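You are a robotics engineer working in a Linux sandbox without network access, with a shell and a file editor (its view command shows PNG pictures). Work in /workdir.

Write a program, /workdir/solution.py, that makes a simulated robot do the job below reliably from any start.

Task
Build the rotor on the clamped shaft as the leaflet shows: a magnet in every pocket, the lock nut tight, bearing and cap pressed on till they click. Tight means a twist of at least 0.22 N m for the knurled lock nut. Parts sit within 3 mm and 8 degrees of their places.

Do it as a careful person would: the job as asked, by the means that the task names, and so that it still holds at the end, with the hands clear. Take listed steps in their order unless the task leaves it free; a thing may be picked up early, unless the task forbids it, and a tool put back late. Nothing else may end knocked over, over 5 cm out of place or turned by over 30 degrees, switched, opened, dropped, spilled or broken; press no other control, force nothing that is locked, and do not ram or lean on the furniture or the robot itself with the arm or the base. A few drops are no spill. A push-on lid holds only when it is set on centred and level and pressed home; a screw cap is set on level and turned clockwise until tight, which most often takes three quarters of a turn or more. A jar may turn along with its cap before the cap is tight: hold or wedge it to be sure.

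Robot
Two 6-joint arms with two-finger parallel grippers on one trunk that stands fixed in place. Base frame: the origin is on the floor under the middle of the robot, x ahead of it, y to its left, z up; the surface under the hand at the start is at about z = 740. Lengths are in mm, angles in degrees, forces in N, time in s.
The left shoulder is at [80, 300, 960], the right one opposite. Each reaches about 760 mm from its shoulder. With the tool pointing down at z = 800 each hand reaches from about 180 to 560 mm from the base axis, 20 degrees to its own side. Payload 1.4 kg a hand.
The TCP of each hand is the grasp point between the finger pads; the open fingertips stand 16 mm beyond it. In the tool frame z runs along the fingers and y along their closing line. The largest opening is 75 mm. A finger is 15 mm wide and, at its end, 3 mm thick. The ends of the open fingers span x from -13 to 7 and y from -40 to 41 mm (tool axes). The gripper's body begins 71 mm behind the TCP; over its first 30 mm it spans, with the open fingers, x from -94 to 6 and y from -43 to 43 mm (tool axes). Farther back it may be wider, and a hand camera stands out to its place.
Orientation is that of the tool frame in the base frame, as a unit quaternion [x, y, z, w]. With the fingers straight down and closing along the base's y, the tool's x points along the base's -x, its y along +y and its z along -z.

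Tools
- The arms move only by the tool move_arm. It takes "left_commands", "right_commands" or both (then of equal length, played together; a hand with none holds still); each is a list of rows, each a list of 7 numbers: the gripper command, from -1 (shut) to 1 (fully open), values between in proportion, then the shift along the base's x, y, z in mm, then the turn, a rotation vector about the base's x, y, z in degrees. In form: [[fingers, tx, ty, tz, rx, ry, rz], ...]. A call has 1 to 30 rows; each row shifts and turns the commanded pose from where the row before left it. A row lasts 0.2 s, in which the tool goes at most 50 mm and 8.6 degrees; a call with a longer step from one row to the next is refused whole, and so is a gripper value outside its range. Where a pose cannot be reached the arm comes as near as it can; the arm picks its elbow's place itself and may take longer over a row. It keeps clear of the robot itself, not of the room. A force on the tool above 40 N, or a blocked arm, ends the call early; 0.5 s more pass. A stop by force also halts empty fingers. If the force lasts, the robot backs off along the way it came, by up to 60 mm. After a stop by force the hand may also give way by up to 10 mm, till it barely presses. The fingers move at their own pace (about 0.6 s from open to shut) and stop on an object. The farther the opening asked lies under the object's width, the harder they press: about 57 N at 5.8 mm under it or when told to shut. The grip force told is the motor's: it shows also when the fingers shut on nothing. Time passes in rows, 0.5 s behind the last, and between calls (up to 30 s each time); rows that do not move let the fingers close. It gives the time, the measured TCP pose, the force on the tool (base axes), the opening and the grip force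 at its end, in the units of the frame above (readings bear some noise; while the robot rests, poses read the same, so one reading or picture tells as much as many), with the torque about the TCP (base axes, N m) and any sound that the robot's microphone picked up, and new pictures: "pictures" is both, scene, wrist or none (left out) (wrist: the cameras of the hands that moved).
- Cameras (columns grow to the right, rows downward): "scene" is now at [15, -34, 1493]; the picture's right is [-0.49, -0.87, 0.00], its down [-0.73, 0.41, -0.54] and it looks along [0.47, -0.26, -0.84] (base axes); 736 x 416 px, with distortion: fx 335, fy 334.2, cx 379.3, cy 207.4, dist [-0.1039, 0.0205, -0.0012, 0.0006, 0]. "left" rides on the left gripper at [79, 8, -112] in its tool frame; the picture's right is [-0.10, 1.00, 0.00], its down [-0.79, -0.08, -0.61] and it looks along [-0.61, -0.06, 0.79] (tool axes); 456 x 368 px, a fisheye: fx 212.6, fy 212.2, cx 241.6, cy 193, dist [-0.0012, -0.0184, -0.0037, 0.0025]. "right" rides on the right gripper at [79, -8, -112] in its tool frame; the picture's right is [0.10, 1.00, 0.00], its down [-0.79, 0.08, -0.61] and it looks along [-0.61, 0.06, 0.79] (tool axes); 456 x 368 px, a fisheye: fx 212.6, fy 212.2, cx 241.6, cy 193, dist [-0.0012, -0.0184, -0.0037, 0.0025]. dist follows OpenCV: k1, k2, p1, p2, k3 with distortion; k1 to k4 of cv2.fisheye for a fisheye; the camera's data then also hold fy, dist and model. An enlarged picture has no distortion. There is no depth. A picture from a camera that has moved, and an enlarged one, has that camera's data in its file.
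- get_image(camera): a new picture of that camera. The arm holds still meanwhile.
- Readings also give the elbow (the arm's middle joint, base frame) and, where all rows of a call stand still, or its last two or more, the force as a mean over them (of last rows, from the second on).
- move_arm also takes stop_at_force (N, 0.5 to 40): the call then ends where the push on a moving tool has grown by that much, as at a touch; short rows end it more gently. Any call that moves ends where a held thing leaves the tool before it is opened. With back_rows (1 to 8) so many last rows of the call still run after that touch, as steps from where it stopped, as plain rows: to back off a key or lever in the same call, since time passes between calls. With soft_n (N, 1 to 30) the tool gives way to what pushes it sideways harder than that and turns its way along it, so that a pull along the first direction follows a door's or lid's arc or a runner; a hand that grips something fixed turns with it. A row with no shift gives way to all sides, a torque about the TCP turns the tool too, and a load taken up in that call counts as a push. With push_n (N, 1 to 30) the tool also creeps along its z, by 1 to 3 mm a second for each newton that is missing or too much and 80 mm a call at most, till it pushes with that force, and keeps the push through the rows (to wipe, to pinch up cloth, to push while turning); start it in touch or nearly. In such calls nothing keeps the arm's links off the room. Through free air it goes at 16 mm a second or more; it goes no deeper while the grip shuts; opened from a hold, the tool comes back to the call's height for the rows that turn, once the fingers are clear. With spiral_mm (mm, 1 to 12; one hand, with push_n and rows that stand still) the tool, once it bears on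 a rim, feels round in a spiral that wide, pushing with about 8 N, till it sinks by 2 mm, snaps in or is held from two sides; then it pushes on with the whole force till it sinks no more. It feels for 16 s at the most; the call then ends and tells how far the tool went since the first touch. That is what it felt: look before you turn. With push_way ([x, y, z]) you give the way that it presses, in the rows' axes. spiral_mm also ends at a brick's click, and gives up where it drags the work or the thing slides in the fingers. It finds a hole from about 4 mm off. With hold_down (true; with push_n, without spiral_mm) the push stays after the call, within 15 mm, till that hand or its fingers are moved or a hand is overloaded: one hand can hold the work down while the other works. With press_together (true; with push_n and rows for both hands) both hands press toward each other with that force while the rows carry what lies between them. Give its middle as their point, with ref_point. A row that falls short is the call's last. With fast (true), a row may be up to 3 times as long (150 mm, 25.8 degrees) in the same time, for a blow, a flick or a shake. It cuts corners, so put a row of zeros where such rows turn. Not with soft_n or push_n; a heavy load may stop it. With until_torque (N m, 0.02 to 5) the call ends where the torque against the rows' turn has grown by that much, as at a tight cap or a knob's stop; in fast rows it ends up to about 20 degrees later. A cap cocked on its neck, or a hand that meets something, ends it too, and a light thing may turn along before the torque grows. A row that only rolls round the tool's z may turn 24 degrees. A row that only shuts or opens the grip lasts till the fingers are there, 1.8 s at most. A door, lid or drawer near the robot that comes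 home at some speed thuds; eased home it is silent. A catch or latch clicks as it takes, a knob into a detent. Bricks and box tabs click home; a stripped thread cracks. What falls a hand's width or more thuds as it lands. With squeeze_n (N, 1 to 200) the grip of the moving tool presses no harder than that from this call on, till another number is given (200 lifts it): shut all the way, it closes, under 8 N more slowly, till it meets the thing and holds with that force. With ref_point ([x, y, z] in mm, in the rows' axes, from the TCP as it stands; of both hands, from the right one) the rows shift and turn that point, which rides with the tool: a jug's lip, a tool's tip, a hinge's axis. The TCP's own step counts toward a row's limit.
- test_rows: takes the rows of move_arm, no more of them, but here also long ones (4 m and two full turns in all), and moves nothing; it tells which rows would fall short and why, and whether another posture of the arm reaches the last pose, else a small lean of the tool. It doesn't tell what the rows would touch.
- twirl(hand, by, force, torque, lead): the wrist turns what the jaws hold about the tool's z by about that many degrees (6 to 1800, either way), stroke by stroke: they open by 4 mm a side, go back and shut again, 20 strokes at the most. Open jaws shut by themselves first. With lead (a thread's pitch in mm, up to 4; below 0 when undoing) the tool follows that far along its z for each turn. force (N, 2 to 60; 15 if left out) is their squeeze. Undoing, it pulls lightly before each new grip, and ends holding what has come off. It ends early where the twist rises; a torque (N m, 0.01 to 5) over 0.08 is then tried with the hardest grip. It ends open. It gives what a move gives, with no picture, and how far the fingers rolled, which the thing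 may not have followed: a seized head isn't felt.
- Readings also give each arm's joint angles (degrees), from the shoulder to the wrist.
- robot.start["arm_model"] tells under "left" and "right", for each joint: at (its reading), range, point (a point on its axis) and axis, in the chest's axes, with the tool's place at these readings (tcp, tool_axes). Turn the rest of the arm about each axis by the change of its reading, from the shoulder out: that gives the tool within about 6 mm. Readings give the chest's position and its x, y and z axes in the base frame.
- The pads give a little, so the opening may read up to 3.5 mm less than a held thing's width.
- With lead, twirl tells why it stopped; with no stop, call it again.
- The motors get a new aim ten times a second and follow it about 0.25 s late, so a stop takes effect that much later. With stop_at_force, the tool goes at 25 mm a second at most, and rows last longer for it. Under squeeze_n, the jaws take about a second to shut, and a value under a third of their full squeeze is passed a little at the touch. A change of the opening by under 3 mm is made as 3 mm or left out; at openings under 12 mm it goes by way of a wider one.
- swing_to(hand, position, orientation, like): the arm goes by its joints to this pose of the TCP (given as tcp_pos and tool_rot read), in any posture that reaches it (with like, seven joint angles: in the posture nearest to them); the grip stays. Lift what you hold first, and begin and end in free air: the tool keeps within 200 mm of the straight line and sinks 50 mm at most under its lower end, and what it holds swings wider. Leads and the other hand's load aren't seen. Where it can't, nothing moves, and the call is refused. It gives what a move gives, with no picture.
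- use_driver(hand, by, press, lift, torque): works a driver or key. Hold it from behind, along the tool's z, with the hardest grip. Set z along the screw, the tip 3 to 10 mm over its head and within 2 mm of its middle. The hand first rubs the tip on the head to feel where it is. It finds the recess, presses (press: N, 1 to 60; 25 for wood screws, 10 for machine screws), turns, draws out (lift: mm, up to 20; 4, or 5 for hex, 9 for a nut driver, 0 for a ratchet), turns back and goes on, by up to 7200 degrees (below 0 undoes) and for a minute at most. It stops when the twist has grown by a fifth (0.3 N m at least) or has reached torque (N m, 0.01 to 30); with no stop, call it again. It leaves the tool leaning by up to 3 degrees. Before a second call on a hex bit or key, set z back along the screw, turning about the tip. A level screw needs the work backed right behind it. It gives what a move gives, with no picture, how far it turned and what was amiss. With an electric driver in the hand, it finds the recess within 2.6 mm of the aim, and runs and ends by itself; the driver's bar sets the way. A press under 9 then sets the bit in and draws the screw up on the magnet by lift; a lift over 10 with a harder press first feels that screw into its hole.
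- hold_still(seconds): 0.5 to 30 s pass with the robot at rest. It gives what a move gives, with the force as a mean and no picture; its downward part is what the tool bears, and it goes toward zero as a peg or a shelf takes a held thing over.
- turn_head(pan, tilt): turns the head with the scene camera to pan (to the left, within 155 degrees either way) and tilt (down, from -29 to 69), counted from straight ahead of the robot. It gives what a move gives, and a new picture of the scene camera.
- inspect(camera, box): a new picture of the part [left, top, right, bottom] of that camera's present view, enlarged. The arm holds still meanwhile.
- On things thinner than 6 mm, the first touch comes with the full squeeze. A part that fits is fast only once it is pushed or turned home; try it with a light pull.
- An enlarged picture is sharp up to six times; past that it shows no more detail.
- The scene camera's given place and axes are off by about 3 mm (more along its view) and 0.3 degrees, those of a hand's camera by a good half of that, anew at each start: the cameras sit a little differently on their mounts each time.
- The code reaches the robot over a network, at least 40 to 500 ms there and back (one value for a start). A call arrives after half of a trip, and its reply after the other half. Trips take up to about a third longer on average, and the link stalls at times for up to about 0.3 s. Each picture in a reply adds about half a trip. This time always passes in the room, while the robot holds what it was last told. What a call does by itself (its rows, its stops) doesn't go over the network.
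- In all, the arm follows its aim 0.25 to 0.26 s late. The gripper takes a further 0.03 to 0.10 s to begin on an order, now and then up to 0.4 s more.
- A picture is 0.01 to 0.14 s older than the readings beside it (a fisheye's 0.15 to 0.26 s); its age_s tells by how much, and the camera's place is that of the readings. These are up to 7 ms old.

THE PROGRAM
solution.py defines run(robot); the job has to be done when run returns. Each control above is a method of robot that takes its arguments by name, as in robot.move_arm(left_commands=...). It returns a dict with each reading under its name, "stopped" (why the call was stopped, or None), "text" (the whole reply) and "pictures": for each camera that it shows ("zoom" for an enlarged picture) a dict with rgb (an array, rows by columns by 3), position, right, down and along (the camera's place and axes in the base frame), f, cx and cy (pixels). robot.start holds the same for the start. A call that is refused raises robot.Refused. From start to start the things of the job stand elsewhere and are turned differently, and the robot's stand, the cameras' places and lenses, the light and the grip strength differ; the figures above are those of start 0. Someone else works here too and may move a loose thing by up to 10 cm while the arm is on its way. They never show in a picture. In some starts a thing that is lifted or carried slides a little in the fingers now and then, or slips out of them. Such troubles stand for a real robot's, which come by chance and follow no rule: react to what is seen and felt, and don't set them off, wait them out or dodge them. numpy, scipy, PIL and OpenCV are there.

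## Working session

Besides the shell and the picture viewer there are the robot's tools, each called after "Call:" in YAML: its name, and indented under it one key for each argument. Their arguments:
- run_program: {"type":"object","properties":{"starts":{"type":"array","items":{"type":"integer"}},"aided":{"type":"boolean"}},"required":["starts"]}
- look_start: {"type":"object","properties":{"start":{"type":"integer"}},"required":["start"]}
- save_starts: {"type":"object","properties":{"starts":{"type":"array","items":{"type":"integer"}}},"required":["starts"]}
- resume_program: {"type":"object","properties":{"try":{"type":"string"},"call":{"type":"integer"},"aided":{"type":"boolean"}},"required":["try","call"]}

Start 0 reads:
t: 0.0
left_tcp_pos: [399.0, 297.9, 883.8]
left_tool_rot: [0.003, 1.0, -0.003, 0.002]
left_contact_force: [0.0, 0.6, -0.1]
left_wrist_torque: [-0.01, 0.02, 0.01]
left_grip_width: 75.0
left_grip_force: 0.1
left_joint angles: [0.2, 27.0, 0.0, 93.1, 59.7, 89.6, -0.3]
left_elbow: [199.9, 299.9, 1194.8]
right_tcp_pos: [397.9, -297.6, 883.5]
right_tool_rot: [-0.002, 1.0, 0.008, 0.0]
right_contact_force: [0.0, 0.9, -0.1]
right_wrist_torque: [-0.03, -0.01, 0.02]
right_grip_width: 75.0
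right_grip_force: 0.1
right_joint angles: [0.0, 27.0, 0.0, 93.2, 59.8, 89.1, -0.2]
right_elbow: [200.1, -300.1, 1195.0]
chest position: [-0.1, 0.0, 960.0]
chest axes: [[1.0, 0.0, 0.0], [0.0, 1.0, 0.0], [0.0, 0.0, 1.0]]
head pan, tilt: [-29.2, 57.1]
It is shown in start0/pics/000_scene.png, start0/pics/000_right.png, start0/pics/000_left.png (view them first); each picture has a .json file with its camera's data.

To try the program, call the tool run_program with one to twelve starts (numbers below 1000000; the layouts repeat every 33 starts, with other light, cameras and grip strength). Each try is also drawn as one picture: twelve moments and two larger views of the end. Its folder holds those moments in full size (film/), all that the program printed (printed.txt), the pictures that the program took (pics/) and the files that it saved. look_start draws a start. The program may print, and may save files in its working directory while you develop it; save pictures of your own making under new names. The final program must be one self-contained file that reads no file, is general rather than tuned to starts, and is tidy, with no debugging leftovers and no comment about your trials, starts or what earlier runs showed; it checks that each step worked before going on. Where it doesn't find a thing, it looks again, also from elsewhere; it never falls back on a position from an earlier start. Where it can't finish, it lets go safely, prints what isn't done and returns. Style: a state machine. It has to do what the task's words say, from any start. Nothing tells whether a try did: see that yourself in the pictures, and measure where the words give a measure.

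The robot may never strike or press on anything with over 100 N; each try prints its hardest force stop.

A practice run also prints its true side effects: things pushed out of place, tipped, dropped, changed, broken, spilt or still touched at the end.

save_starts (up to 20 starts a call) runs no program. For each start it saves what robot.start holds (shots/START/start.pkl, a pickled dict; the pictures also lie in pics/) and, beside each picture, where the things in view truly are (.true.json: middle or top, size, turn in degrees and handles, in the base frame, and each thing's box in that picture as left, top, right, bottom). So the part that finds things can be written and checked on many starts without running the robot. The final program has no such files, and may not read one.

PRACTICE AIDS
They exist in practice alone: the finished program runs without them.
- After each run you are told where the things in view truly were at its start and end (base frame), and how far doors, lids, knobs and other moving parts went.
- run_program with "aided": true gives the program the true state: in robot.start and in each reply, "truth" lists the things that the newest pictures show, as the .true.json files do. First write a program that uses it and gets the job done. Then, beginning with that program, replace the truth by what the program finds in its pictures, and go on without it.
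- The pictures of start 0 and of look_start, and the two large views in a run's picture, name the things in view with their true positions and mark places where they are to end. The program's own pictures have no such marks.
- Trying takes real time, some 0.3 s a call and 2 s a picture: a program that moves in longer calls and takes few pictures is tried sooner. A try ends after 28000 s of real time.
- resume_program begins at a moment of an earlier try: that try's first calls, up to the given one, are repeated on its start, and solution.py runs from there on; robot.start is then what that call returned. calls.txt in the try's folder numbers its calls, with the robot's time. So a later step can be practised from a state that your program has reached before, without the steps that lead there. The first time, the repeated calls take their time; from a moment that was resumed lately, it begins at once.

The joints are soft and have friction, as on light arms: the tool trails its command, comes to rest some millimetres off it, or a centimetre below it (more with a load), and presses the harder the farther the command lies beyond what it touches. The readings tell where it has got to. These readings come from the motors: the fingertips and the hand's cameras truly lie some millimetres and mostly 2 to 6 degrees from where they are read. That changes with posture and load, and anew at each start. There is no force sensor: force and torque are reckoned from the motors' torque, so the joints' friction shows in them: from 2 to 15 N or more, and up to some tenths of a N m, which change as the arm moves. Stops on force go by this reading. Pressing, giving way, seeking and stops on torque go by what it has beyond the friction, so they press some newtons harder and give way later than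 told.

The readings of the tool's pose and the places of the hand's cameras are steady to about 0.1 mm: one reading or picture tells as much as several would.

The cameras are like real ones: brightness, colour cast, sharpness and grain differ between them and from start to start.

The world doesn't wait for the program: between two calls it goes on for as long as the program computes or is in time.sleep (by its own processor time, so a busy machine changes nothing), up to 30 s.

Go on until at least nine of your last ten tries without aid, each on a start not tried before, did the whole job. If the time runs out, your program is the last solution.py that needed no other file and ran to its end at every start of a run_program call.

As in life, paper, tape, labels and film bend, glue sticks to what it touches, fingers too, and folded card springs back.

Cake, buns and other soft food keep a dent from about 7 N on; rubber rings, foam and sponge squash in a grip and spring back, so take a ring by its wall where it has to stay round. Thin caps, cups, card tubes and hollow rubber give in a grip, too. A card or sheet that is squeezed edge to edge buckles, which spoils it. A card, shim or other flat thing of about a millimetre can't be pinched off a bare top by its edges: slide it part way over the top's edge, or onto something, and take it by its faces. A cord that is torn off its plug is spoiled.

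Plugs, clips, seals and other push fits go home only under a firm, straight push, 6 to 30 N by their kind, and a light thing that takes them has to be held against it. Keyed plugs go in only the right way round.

```bash
cd /workdir; ls -laR . | head -50; for f in start0/pics/*.json; do echo $f; cat $f; echo; done; nproc; free -g; python3 -V; python3 -c "import cv2, scipy, numpy; print(cv2.__version__, scipy.__version__, numpy.__version__)"; pip list 2>/dev/null
```

```text
.:
total 16
drwxr-xr-x  4 agent agent 4096 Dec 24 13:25 .
drwxr-xr-x 22 root  root  4096 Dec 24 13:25 ..
drwxr-xr-x  2 agent agent 4096 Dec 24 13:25 pics
drwxr-xr-x  3 agent agent 4096 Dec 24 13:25 start0

./pics:
total 8
drwxr-xr-x 2 agent agent 4096 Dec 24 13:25 .
drwxr-xr-x 4 agent agent 4096 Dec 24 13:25 ..

./start0:
total 12
drwxr-xr-x 3 agent agent 4096 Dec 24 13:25 .
drwxr-xr-x 4 agent agent 4096 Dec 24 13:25 ..
drwxr-xr-x 2 agent agent 4096 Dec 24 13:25 pics

./start0/pics:
total 944
drwxr-xr-x 2 agent agent   4096 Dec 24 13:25 .
drwxr-xr-x 3 agent agent   4096 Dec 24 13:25 ..
-rw-r--r-- 1 agent agent    275 Jan  1  1970 000_left.json
-rw-r--r-- 1 agent agent 241918 Jan  1  1970 000_left.png
-rw-r--r-- 1 agent agent    273 Jan  1  1970 000_right.json
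-rw-r--r-- 1 agent agent 249344 Jan  1  1970 000_right.png
-rw-r--r-- 1 agent agent    275 Jan  1  1970 000_scene.json
-rw-r--r-- 1 agent agent 447642 Jan  1  1970 000_scene.png
start0/pics/000_left.json
{"position": [319.8, 307.3, 996.0], "right": [0.1054, 0.9944, -0.0076], "down": [0.7843, -0.0784, 0.6154], "along": [0.6115, -0.0709, -0.7882], "f": 212.6, "cx": 241.6, "cy": 193.0, "fy": 212.2, "dist": [-0.0012, -0.0184, -0.0037, 0.0025], "model": "fisheye", "age_s": 0.231}
start0/pics/000_right.json
{"position": [318.4, -307.4, 996.3], "right": [-0.1007, 0.9948, 0.015], "down": [0.7874, 0.0704, 0.6125], "along": [0.6082, 0.0736, -0.7903], "f": 212.6, "cx": 241.6, "cy": 193.0, "fy": 212.2, "dist": [-0.0012, -0.0184, -0.0037, 0.0025], "model": "fisheye", "age_s": 0.218}
start0/pics/000_scene.json
{"position": [15.0, -34.0, 1493.0], "right": [-0.4875, -0.8731, 0.0], "down": [-0.7332, 0.4093, -0.5431], "along": [0.4742, -0.2647, -0.8397], "f": 335.0, "cx": 379.3, "cy": 207.4, "fy": 334.2, "dist": [-0.1039, 0.0205, -0.0012, 0.0006, 0], "model": "radial", "age_s": 0.092}
2
               total        used        free      shared  buff/cache   available
Mem:               3           0           3           0           0           3
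Swap:              0           0           0
Python 3.13.15
4.12.0 1.16.1 2.3.5
```

View /workdir/start0/pics/000_scene.png

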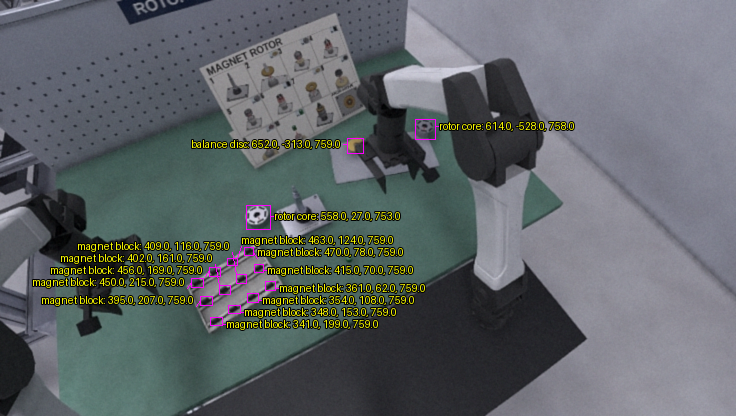

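View /workdir/start0/pics/000_right.png

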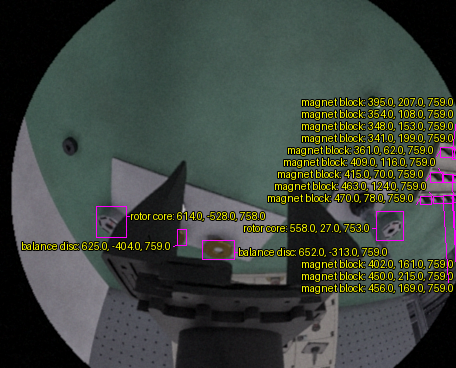

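View /workdir/start0/pics/000_left.png

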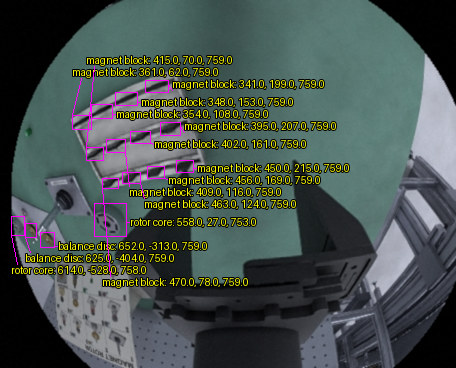

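```bash
cd /workdir; cat > solution.py <<'EOF'
import pickle, numpy as np
from PIL import Image
def run(robot):
    s = robot.start
    print(s.keys())
    print(s['text'])
    for k,v in s.items():
        if k not in ('pictures','text'): print(k, v)
    def z(name, cam, box):
        r = robot.inspect(camera=cam, box=box)
        p = r['pictures']['zoom']
        print(name, {k:v for k,v in p.items() if k!='rgb'}, p['rgb'].shape)
        Image.fromarray(p['rgb']).save(name+'.png')
    z('leaf','scene',[190,10,380,170])
    z('leaf1','scene',[195,40,300,110])
    z('leaf2','scene',[265,10,370,90])
    z('leaf3','scene',[210,85,315,170])
    z('leaf4','scene',[280,60,380,130])
    z('shaft','scene',[235,175,345,250])
    z('tray','scene',[175,235,295,340])
    z('mat','scene',[325,100,450,195])
EOF
```

```text
(no output)
```

Call:
run_program:
  starts: [0]
  aided: true

```text
start 0: the program ran to its end; ended at 3 s after 8 calls; force stops 0; side effects: none; picture: runs/001_start0/film.png
truly, at the start (base frame, mm): balance disc middle [652.0, -313.0, 759.0], turned -107.0 degrees; rotor core middle [558.0, 27.0, 753.0], turned -82.0 degrees; magnet block middle [341.0, 199.0, 759.0], turned -82.0 degrees; magnet block middle [348.0, 153.0, 759.0], turned -82.0 degrees; magnet block middle [354.0, 108.0, 759.0], turned -82.0 degrees; magnet block middle [361.0, 62.0, 759.0], turned -82.0 degrees; magnet block middle [395.0, 207.0, 759.0], turned -82.0 degrees; magnet block middle [402.0, 161.0, 759.0], turned -82.0 degrees; balance disc middle [625.0, -404.0, 759.0], turned -107.0 degrees; rotor core middle [614.0, -528.0, 758.0], turned -132.0 degrees; magnet block middle [409.0, 116.0, 759.0], turned -82.0 degrees; magnet block middle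 [415.0, 70.0, 759.0], turned -82.0 degrees; magnet block middle [450.0, 215.0, 759.0], turned -82.0 degrees; magnet block middle [456.0, 169.0, 759.0], turned -82.0 degrees; magnet block middle [463.0, 124.0, 759.0], turned -82.0 degrees; magnet block middle [470.0, 78.0, 759.0], turned -82.0 degrees
truly, at the end (base frame, mm): balance disc middle [652.0, -313.0, 759.0], turned -107.0 degrees; rotor core middle [558.0, 27.0, 753.0], turned -82.0 degrees; magnet block middle [341.0, 199.0, 759.0], turned -82.0 degrees; magnet block middle [348.0, 153.0, 759.0], turned -82.0 degrees; magnet block middle [354.0, 108.0, 759.0], turned -82.0 degrees; magnet block middle [361.0, 62.0, 759.0], turned -82.0 degrees; magnet block middle [395.0, 207.0, 759.0], turned -82.0 degrees; magnet block middle [402.0, 161.0, 759.0], turned -82.0 degrees; balance disc middle [625.0, -404.0, 759.0], turned -107.0 degrees; rotor core middle [614.0, -528.0, 758.0], turned -132.0 degrees; magnet block middle [409.0, 116.0, 759.0], turned -82.0 degrees; magnet block middle [415.0, 70.0, 759.0], turned -82.0 degrees; magnet block middle [450.0, 215.0, 759.0], turned -82.0 degrees; magnet block middle [456.0, 169.0, 759.0], turned -82.0 degrees; magnet block middle [463.0, 124.0, 759.0], turned -82.0 degrees; magnet block middle [470.0, 78.0, 759.0], turned -82.0 degrees
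 -40.9], [80.0, -300.0, 0.0], [80.0, -300.0, 0.0], [199.9, -300.1, 235.2], [441.8, -300.2, 163.7], [481.3, -300.2, 89.7], [441.8, -299.7, 54.4]], 'axis': [[0.0, 0.0, 1.0], [0.0006, 1.0, 0.0], [0.0, 0.0, 0.0], [0.0006, 1.0, 0.0], [0.0006, 1.0, 0.0], [-1.0, 0.0006, 0.0005], [-0.0005, 0.0159, -0.9999]], 'slides': [False, False, False, False, False, False, False], 'tcp': [397.7, -297.7, -76.5], 'tool_axes': [[-1.0, -0.003, 0.0004], [-0.003, 0.9999, 0.0159], [-0.0005, 0.0159, -0.9999]]}}
leaf {'position': array([  15.,  -34., 1493.]), 'right': array([-0.4875, -0.8731,  0.    ]), 'down': array([-0.7332,  0.4093, -0.5431]), 'along': array([ 0.4742, -0.2647, -0.8397]), 'f': 799.7, 'cx': 609.4, 'cy': 505.3, 'age_s': 0.082} (416, 736, 3)
leaf1 {'position': array([  15.,  -34., 1493.]), 'right': array([-0.4875, -0.8731,  0.    ]), 'down': array([-0.7332,  0.4093, -0.5431]), 'along': array([ 0.4742, -0.2647, -0.8397]), 'f': 1775.1, 'cx': 1098.9, 'cy': 940.6, 'age_s': 0.089} (416, 736, 3)
leaf2 {'position': array([  15.,  -34., 1493.]), 'right': array([-0.4875, -0.8731,  0.    ]), 'down': array([-0.7332,  0.4093, -0.5431]), 'along': array([ 0.4742, -0.2647, -0.8397]), 'f': 1578.6, 'cx': 672.8, 'cy': 976.9, 'age_s': 0.09} (416, 736, 3)
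leaf3 {'position': array([  15.,  -34., 1493.]), 'right': array([-0.4875, -0.8731,  0.    ]), 'down': array([-0.7332,  0.4093, -0.5431]), 'along': array([ 0.4742, -0.2647, -0.8397]), 'f': 1549.9, 'cx': 925.6, 'cy': 590.2, 'age_s': 0.087} (416, 736, 3)
leaf4 {'position': array([  15.,  -34., 1493.]), 'right': array([-0.4875, -0.8731,  0.    ]), 'down': array([-0.7332,  0.4093, -0.5431]), 'along': array([ 0.4742, -0.2647, -0.8397]), 'f': 1883.2, 'cx': 653.5, 'cy': 854.0, 'age_s': 0.084} (416, 736, 3)
shaft {'position': array([  15.,  -34., 1493.]), 'right': array([-0.4875, -0.8731,  0.    ]), 'down': array([-0.7332,  0.4093, -0.5431]), 'along': array([ 0.4742, -0.2647, -0.8397]), 'f': 1815.0, 'cx': 860.8, 'cy': 179.1, 'age_s': 0.077} (416, 736, 3)
tray {'position': array([  15.,  -34., 1493.]), 'right': array([-0.4875, -0.8731,  0.    ]), 'down': array([-0.7332,  0.4093, -0.5431]), 'along': array([ 0.4742, -0.2647, -0.8397]), 'f': 1231.0, 'cx': 922.1, 'cy': -102.6, 'age_s': 0.084} (416, 736, 3)
mat {'position': array([  15.,  -34., 1493.]), 'right': array([-0.4875, -0.8731,  0.    ]), 'down': array([-0.7332,  0.4093, -0.5431]), 'along': array([ 0.4742, -0.2647, -0.8397]), 'f': 1440.9, 'cx': 332.1, 'cy': 469.5, 'age_s': 0.078} (416, 736, 3)
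```

Call:
save_starts:
  starts: [0,1,2,3,4,5,6,7,8,9,10,11,12,13,14,15,16,17,18,19]

```text
shots/0: start.pkl, pics/000_scene.true.json, pics/000_right.true.json, pics/000_left.true.json
shots/1: start.pkl, pics/000_scene.true.json, pics/000_right.true.json, pics/000_left.true.json
shots/2: start.pkl, pics/000_scene.true.json, pics/000_right.true.json, pics/000_left.true.json
shots/3: start.pkl, pics/000_scene.true.json, pics/000_right.true.json, pics/000_left.true.json
shots/4: start.pkl, pics/000_scene.true.json, pics/000_right.true.json, pics/000_left.true.json
shots/5: start.pkl, pics/000_scene.true.json, pics/000_right.true.json, pics/000_left.true.json
shots/6: start.pkl, pics/000_scene.true.json, pics/000_right.true.json, pics/000_left.true.json
shots/7: start.pkl, pics/000_scene.true.json, pics/000_right.true.json, pics/000_left.true.json
shots/8: start.pkl, pics/000_scene.true.json, pics/000_right.true.json, pics/000_left.true.json
shots/9: start.pkl, pics/000_scene.true.json, pics/000_right.true.json, pics/000_left.true.json
shots/10: start.pkl, pics/000_scene.true.json, pics/000_right.true.json, pics/000_left.true.json
shots/11: start.pkl, pics/000_scene.true.json, pics/000_right.true.json, pics/000_left.true.json
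shots/12: start.pkl, pics/000_scene.true.json, pics/000_right.true.json, pics/000_left.true.json
shots/13: start.pkl, pics/000_scene.true.json, pics/000_right.true.json, pics/000_left.true.json
shots/14: start.pkl, pics/000_scene.true.json, pics/000_right.true.json, pics/000_left.true.json
shots/15: start.pkl, pics/000_scene.true.json, pics/000_right.true.json, pics/000_left.true.json
shots/16: start.pkl, pics/000_scene.true.json, pics/000_right.true.json, pics/000_left.true.json
shots/17: start.pkl, pics/000_scene.true.json, pics/000_right.true.json, pics/000_left.true.json
shots/18: start.pkl, pics/000_scene.true.json, pics/000_right.true.json, pics/000_left.true.json
shots/19: start.pkl, pics/000_scene.true.json, pics/000_right.true.json, pics/000_left.true.json
```

```bash
cd /workdir; ls -R runs/001_start0; cat runs/001_start0/printed.txt | cut -c1-3000; cat runs/001_start0/calls.txt; cat shots/0/pics/000_scene.true.json
```

```text
runs/001_start0:
calls.txt
film
film.png
leaf.png
leaf1.png
leaf2.png
leaf3.png
leaf4.png
mat.png
pics
printed.txt
shaft.png
solution.py
tray.png

runs/001_start0/film:
00_0s.png
01_0s.png
02_0s.png
03_0s.png
04_0s.png
05_0s.png
06_3s.png
07_3s.png
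08_3s.png
09_3s.png
10_3s.png
11_3s.png

runs/001_start0/pics:
000_left.json
000_left.png
000_right.json
000_right.png
000_scene.json
000_scene.png
001_zoom.json
001_zoom.png
002_zoom.json
002_zoom.png
003_zoom.json
003_zoom.png
004_zoom.json
004_zoom.png
005_zoom.json
005_zoom.png
006_zoom.json
006_zoom.png
007_zoom.json
007_zoom.png
008_zoom.json
008_zoom.png
dict_keys(['stopped', 'text', 't', 'left_tcp_pos', 'left_tool_rot', 'left_contact_force', 'left_wrist_torque', 'left_grip_width', 'left_grip_force', 'left_joint angles', 'left_elbow', 'right_tcp_pos', 'right_tool_rot', 'right_contact_force', 'right_wrist_torque', 'right_grip_width', 'right_grip_force', 'right_joint angles', 'right_elbow', 'chest position', 'chest axes', 'head pan, tilt', 'truth', 'pictures', 'arm_model'])
t: 0.0
left_tcp_pos: [399.0, 297.9, 883.8]
left_tool_rot: [0.003, 1.0, -0.003, 0.002]
left_contact_force: [0.0, 0.6, -0.1]
left_wrist_torque: [-0.01, 0.02, 0.01]
left_grip_width: 75.0
left_grip_force: 0.1
left_joint angles: [0.2, 27.0, 0.0, 93.1, 59.7, 89.6, -0.3]
left_elbow: [199.9, 299.9, 1194.8]
right_tcp_pos: [397.9, -297.6, 883.5]
right_tool_rot: [-0.002, 1.0, 0.008, 0.0]
right_contact_force: [0.0, 0.9, -0.1]
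right_wrist_torque: [-0.03, -0.01, 0.02]
right_grip_width: 75.0
right_grip_force: 0.1
right_joint angles: [0.0, 27.0, 0.0, 93.2, 59.8, 89.1, -0.2]
right_elbow: [200.1, -300.1, 1195.0]
chest position: [-0.1, 0.0, 960.0]
chest axes: [[1.0, 0.0, 0.0], [0.0, 1.0, 0.0], [0.0, 0.0, 1.0]]
head pan, tilt: [-29.2, 57.1]
stopped None
t 0.0
left_tcp_pos [399.0, 297.9, 883.8]
left_tool_rot [0.003, 1.0, -0.003, 0.002]
left_contact_force [0.0, 0.6, -0.1]
left_wrist_torque [-0.01, 0.02, 0.01]
left_grip_width 75.0
left_grip_force 0.1
left_joint angles [0.2, 27.0, 0.0, 93.1, 59.7, 89.6, -0.3]
left_elbow [199.9, 299.9, 1194.8]
right_tcp_pos [397.9, -297.6, 883.5]
right_tool_rot [-0.002, 1.0, 0.008, 0.0]
right_contact_force [0.0, 0.9, -0.1]
right_wrist_torque [-0.03, -0.01, 0.02]
right_grip_width 75.0
right_grip_force 0.1
right_joint angles [0.0, 27.0, 0.0, 93.2, 59.8, 89.1, -0.2]
right_elbow [200.1, -300.1, 1195.0]
chest position [-0.1, 0.0, 960.0]
chest axes [[1.0, 0.0, 0.0], [0.0, 1.0, 0.0], [0.0, 0.0, 1.0]]
head pan, tilt [-29.2, 57.1]
truth [{'name': 'balance disc', 'centre': [652.0, -313.0, 759.0], 'size': [57.0, 57.0, 5.0], 'yaw': -107.0, 'tilt': 0, 'foot_top_z': [757.0, 762.0]}, {'name': 'rotor core', 'centre': [558.0, 27.0, 753.0], 'size': [58.0, 58.0, 26.0], 'yaw': -82.0, 'tilt': 0, 'foot_top_z': [740.0, 766.0]}, {'name': 'magnet block', 'centre': [341.0, 199.0, 759.0], 'size': [18.0, 5.0, 26.0], 'yaw': -82.0, 'tilt': 0, 'foot_top_z': [746.0, 772.0]}, {'name': 'magnet block', 'centre': [348.0, 153.0, 759.0], 'size': [18.0, 5.0, 26.0], 'yaw': -82.0, 'tilt': 0, 'foot_top_z': [746.0, 772.0]}, {'name': 'magnet block', 'centre': [354.0, 108.0, 759.0], 'size': [18.0, 5.0, 26.0], 'yaw': -82.0, 'tilt': 0, 'foot_top_z': [746.0, 772.0]}, {'name': 'magnet block', 'centre': [361.0, 62.0, 759.0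], 'size': [18.0, 5.0, 26.0], 'yaw': -82.0, 'tilt': 0, 'foot_top_z': [746.0, 772.0]}, {'name': 'magnet block', 'centre': [395.0, 207.0, 759.0], 'size': [18.0, 5.0, 26.0], 'yaw': -82.0, 'tilt': 0, 'foot_top_z': [746.0, 772.0]}, {'name': 'magnet block', 'centre': [402.0, 161.0, 759.0], 'size': [18.0, 5.0, 26.0], 'yaw': -82.0, 'tilt': 0, 'foot_top_z': [746.0, 772.0]}, {'name': 'balance disc', 'centre': [625.0, -404.0, 759.0], 'size': [57.0, 57.0, 5.0], 'yaw': -107.0, 'tilt': 0, 'foot_top_z': [757.0, 762.0]}, {'name': 'rotor core', 'centre': [614.0, -528.0, 758.0], 'size': [58.0, 58.0, 26.0], 'yaw': -132.0, 'tilt': 0, 'foot_top_z': [745.0, 771.0]}, {'name': 'magnet block', 'centre': [409.0, 116.0, 759.0], 'size': [18.0, 5.0, 26.0], 'yaw': -82.0, 'tilt': 0, 'foot_top_z': [746.0, 772.0]}, {'name': 'magnet block', 'centre': [415.0, 70.0, 759.0], 'size': [18.0, 5.0, 26.0], 'yaw': -82.0, 'tilt': 0, 'foot_top_z': [746.0, 772.0]}, {'name': 'magnet block', 'centre': [450.0, 215.0, 759.0], 'size': [18.0, 5.0, 26.0], 'yaw': -82.0, 'tilt': 0, 'foot_top_z': [746.0, 772.0]}, {'name': 'magnet block', 'centre': [456.0, 169.0, 759.0], 'size': [18.0, 5.0, 26.0], 'yaw': -82.0, 'tilt': 0, 'foot_top_z': [746.0, 772.0]}, {'name': 'magnet block', 'centre': [463.0, 124.0, 759.0], 'size': [18.0, 5.0, 26.0], 'yaw': -82.0, 'tilt': 0, 'foot_top_z': [746.0, 772.0]}, {'name': 'magnet block', 'centre': [470.0, 78.0, 759.0], 'size': [18.0, 5.0, 26.0], 'yaw': -82.0, 'tilt': 0, 'foot_top_z': [746.0, 772.0]}]
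arm_model {'left': {'at': [0.19, 27.02, 0.0, 93.08, 59.69, 89.58, -0.26], 'range': [[-148.0, 173.0], [-88.0, 118.0], [0.0, 0.0], [2.0, 175.0], [-88.0, 88.0], [2.0, 178.0], [-118.0, 118.0]], 'point': [[60.0, 300.0, -40.9], [80.0, 299.9, 0.0], [80.0, 299.9, 0.0], [199.9, 299.5, 235.2], [442.0, 298.7, 164.2], [481.8, 298.6, 90.4], [442.4, 298.5, 54.9]], 'axis': [[0.0, 0.0, -1.0], [0.0033, 1.0, 0.0], [0.0, 0.0, 0.0], [0.0033, 1.0, 0.0], [0.0033, 1.0, 0.0], [1.0, -0.0033, 0.0036], [-0.0036, 0.0073, 1.0]], 'slides': [False, False, False, False, False, False, False], 'tcp': [398.9, 297.9, -76.2], 'tool_axes': [[-1.0, 0.0078, -0.0037], [0.0079, 0.9999, -0.0072], [0.0036, -0.0073, -1.0]]}, 'right': {'at': [-0.03, 27.02, 0.0, 93.21, 59.81, 89.09, -0.21], 'range': [[-148.0, 173.0], [-88.0, 118.0], [0.0, 0.0], [2.0, 175.0], [-88.0, 88.0], [2.0, 178.0], [-118.0, 118.0]], 'point': [[60.0, -300.0, -40.9], [80.0, -300.0, 0.0], [80.0, -300.0, 0.0], [199.9, -300.1, 235.2], [441.8, -300.2, 163.7], [481.3, -300.2, 89.7], [441.8, -299.7, 54.4]], 'axis': [[0.0, 0.0, 1.0], [0.0006, 1.0, 0.0], [0.0, 0.0, 0.0], [0.0006, 1.0, 0.0], [0.0006, 1.0, 0.0], [-1.0, 0.0006, 0.0005], [-0.0005, 0.0159, -0.9999]], 'slides': [False, False, False, False, False, False, False], 'tcp': [397.7, -297.7, -76.5], 'tool_axes': [[-1.0, -0.003, 0.0004], [-0.003, 0.9999, 0.0159], [-0.0005, 0.0159, -0.9999]]}}
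leaf {'position': array([  15.,  -34., 1493.]), 'right': array([-0.4875, -0.8731,  0.    ]), 'down': array([-0.7332,  0.4093, -0.5431]), 'along': array([ 0.4742, -0.2647, -0.8397]), 'f': 799.7, 'cx': 609.4, 'cy': 505.3, 'age_s': 0.082} (416, 736, 3)
leaf1 {'position': array([  15.,  -34., 1493.]), 'right': array([-0.4875, -0.8731,  0.    ]), 'down': array([-0.7332,  0.4093, -0.5431]), 'along': array([ 0.4742, -0.2647, -0.8397]), 'f': 1775.1, 'cx': 1098.9, 'cy': 940.6, 'age_s': 0.089} (416, 736, 3)
leaf2 {'position': array([  15.,  -34., 1493.]), 'right': array([-0.4875, -0.8731,  0.    ]), 'down': array([-0.7332,  0.4093, -0.5431]), 'along': array([ 0.4742, -0.2647, -0.8397]), 'f': 1578.6, 'cx': 672.8, 'cy': 976.9, 'age_s': 0.09} (416, 736, 3)
leaf3 {'position': array([  15.,  -34., 1493.]), 'right': array([-0.4875, -0.8731,  0.    ]), 'down': array([-0.7332,  0.4093, -0.5431]), 'along': array([ 0.4742, -0.2647, -0.8397]), 'f': 1549.9, 'cx': 925.6, 'cy': 590.2, 'age_s': 0.087} (416, 736, 3)
leaf4 {'position': array([  15.,  -34., 1493.]), 'right': array([-0.4875, -0.8731,  0.    ]), 'down': array([-0.7332,  0.4093, -0.5431]), 'along': array([ 0.4742, -0.2647, -0.8397]), 'f': 1883.2, 'cx': 653.5, 'cy': 854.0, 'age_s': 0.084} (416, 736, 3)
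shaft {'position': array([  15.,  -34., 1493.]), 'right': array([-0.4875, -0.8731,  0.    ]), 'down': array([-0.7332,  0.4093, -0.5431]), 'along': array([ 0.4742, -0.2647, -0.8397]), 'f': 1815.0, 'cx': 860.8, 'cy': 179.1, 'age_s': 0.077} (416, 736, 3)
tray {'position': array([  15.,  -34., 1493.]), 'right': array([-0.4875, -0.8731,  0.    ]), 'down': array([-0.7332,  0.4093, -0.5431]), 'along': array([ 0.4742, -0.2647, -0.8397]), 'f': 1231.0, 'cx': 922.1, 'cy': -102.6, 'age_s': 0.084} (416, 736, 3)
mat {'position': array([  15.,  -34., 1493.]), 'right': array([-0.4875, -0.8731,  0.    ]), 'down': array([-0.7332,  0.4093, -0.5431]), 'along': array([ 0.4742, -0.2647, -0.8397]), 'f': 1440.9, 'cx': 332.1, 'cy': 469.5, 'age_s': 0.078} (416, 736, 3)
1 0.1 s inspect
2 0.4 s inspect
3 0.7 s inspect
4 1.1 s inspect
5 1.4 s inspect
6 1.8 s inspect
7 2.1 s inspect
8 2.5 s inspect
{"time_s": 0.0, "things": [{"name": "balance disc", "centre": [652.0, -313.0, 759.0], "size": [57.0, 57.0, 5.0], "yaw": -107.0, "tilt": 0, "foot_top_z": [757.0, 762.0], "box": [347, 138, 363, 153]}, {"name": "rotor core", "centre": [558.0, 27.0, 753.0], "size": [58.0, 58.0, 26.0], "yaw": -82.0, "tilt": 0, "foot_top_z": [740.0, 766.0], "box": [246, 205, 270, 229]}, {"name": "magnet block", "centre": [341.0, 199.0, 759.0], "size": [18.0, 5.0, 26.0], "yaw": -82.0, "tilt": 0, "foot_top_z": [746.0, 772.0], "box": [210, 317, 222, 325]}, {"name": "magnet block", "centre": [348.0, 153.0, 759.0], "size": [18.0, 5.0, 26.0], "yaw": -82.0, "tilt": 0, "foot_top_z": [746.0, 772.0], "box": [228, 305, 240, 313]}, {"name": "magnet block", "centre": [354.0, 108.0, 759.0], "size": [18.0, 5.0, 26.0], "yaw": -82.0, "tilt": 0, "foot_top_z": [746.0, 772.0], "box": [247, 293, 258, 302]}, {"name": "magnet block", "centre": [361.0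, 62.0, 759.0], "size": [18.0, 5.0, 26.0], "yaw": -82.0, "tilt": 0, "foot_top_z": [746.0, 772.0], "box": [265, 281, 275, 290]}, {"name": "magnet block", "centre": [395.0, 207.0, 759.0], "size": [18.0, 5.0, 26.0], "yaw": -82.0, "tilt": 0, "foot_top_z": [746.0, 772.0], "box": [200, 296, 212, 305]}, {"name": "magnet block", "centre": [402.0, 161.0, 759.0], "size": [18.0, 5.0, 26.0], "yaw": -82.0, "tilt": 0, "foot_top_z": [746.0, 772.0], "box": [219, 285, 230, 294]}, {"name": "balance disc", "centre": [625.0, -404.0, 759.0], "size": [57.0, 57.0, 5.0], "yaw": -107.0, "tilt": 0, "foot_top_z": [757.0, 762.0]}, {"name": "rotor core", "centre": [614.0, -528.0, 758.0], "size": [58.0, 58.0, 26.0], "yaw": -132.0, "tilt": 0, "foot_top_z": [745.0, 771.0], "box": [415, 119, 435, 139]}, {"name": "magnet block", "centre": [409.0, 116.0, 759.0], "size": [18.0, 5.0, 26.0], "yaw": -82.0, "tilt": 0, "foot_top_z": [746.0, 772.0], "box": [236, 274, 246, 283]}, {"name": "magnet block", "centre": [415.0, 70.0, 759.0], "size": [18.0, 5.0, 26.0], "yaw": -82.0, "tilt": 0, "foot_top_z": [746.0, 772.0], "box": [254, 264, 263, 272]}, {"name": "magnet block", "centre": [450.0, 215.0, 759.0], "size": [18.0, 5.0, 26.0], "yaw": -82.0, "tilt": 0, "foot_top_z": [746.0, 772.0], "box": [191, 278, 203, 287]}, {"name": "magnet block", "centre": [456.0, 169.0, 759.0], "size": [18.0, 5.0, 26.0], "yaw": -82.0, "tilt": 0, "foot_top_z": [746.0, 772.0], "box": [209, 267, 220, 276]}, {"name": "magnet block", "centre": [463.0, 124.0, 759.0], "size": [18.0, 5.0, 26.0], "yaw": -82.0, "tilt": 0, "foot_top_z": [746.0, 772.0], "box": [227, 258, 237, 265]}, {"name": "magnet block", "centre": [470.0, 78.0, 759.0], "size": [18.0, 5.0, 26.0], "yaw": -82.0, "tilt": 0, "foot_top_z": [746.0, 772.0], "box": [244, 247, 253, 255]}]}
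```

View /workdir/runs/001_start0/film.png

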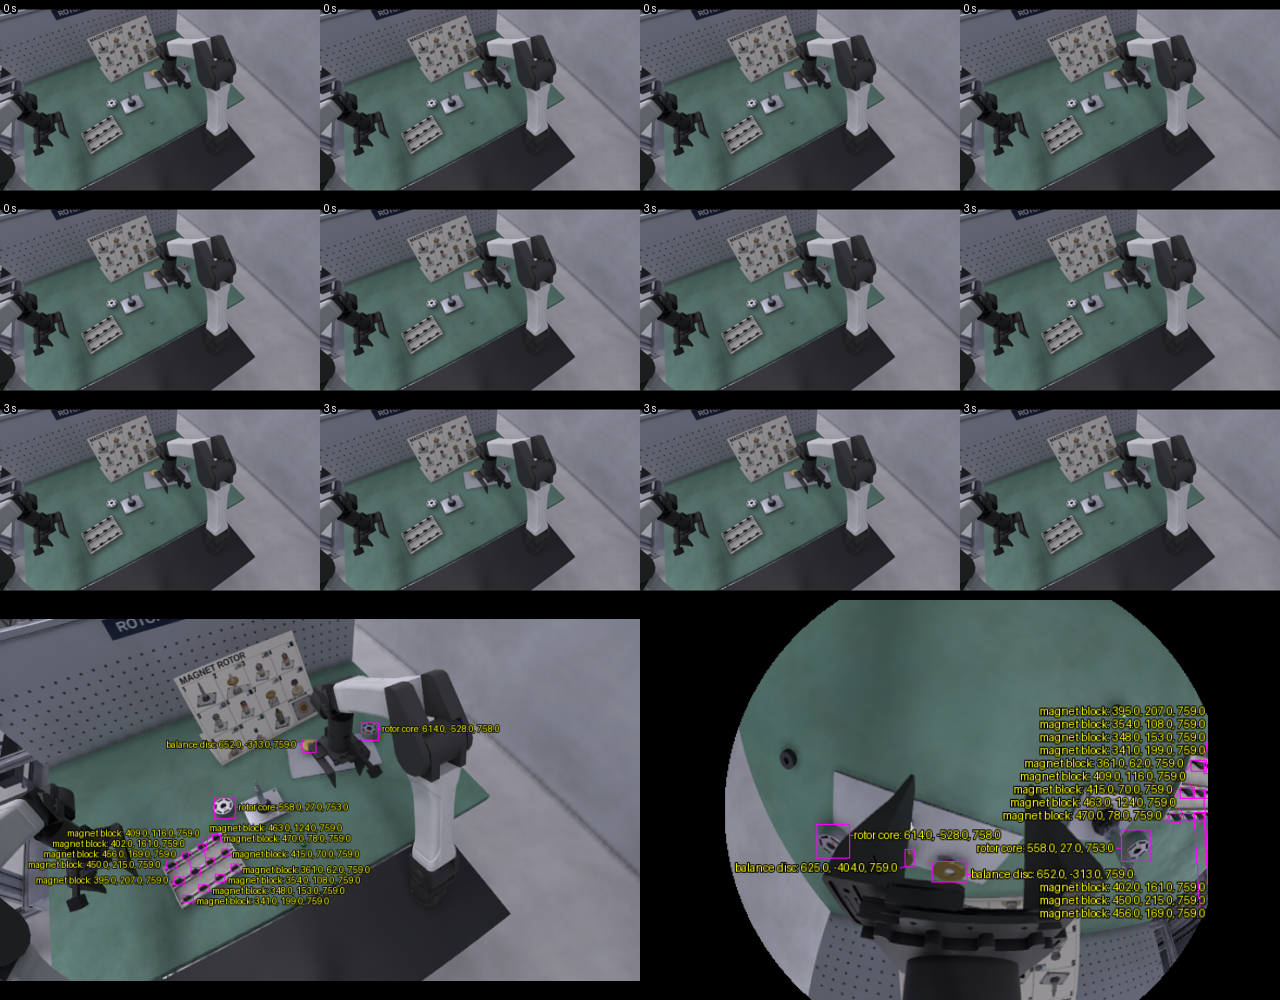

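```bash
cd /workdir; cat > mont.py <<'EOF'
import sys
from PIL import Image, ImageDraw
def mont(files, out, cols=2, scale=1.0, label=True):
    ims=[Image.open(f).convert('RGB') for f in files]
    ims=[i.resize((int(i.width*scale),int(i.height*scale)),Image.LANCZOS) for i in ims]
    w=max(i.width for i in ims); h=max(i.height for i in ims)
    rows=(len(ims)+cols-1)//cols
    M=Image.new('RGB',(w*cols,h*rows))
    d=ImageDraw.Draw(M)
    for k,i in enumerate(ims):
        M.paste(i,((k%cols)*w,(k//cols)*h))
        if label: d.text(((k%cols)*w+3,(k//cols)*h+3),'/'.join(files[k].split('/')[-3:]),fill=(255,255,0))
    M.save(out)
if __name__=='__main__':
    mont(sys.argv[4:],sys.argv[1],int(sys.argv[2]),float(sys.argv[3]))
EOF
R=runs/001_start0; python3 mont.py /tmp/m1.png 2 1 $R/leaf1.png $R/leaf2.png $R/leaf3.png $R/leaf4.png;  python3 mont.py /tmp/m2.png 2 1 $R/leaf.png $R/shaft.png $R/tray.png $R/mat.png
```

```text
(no output)
```

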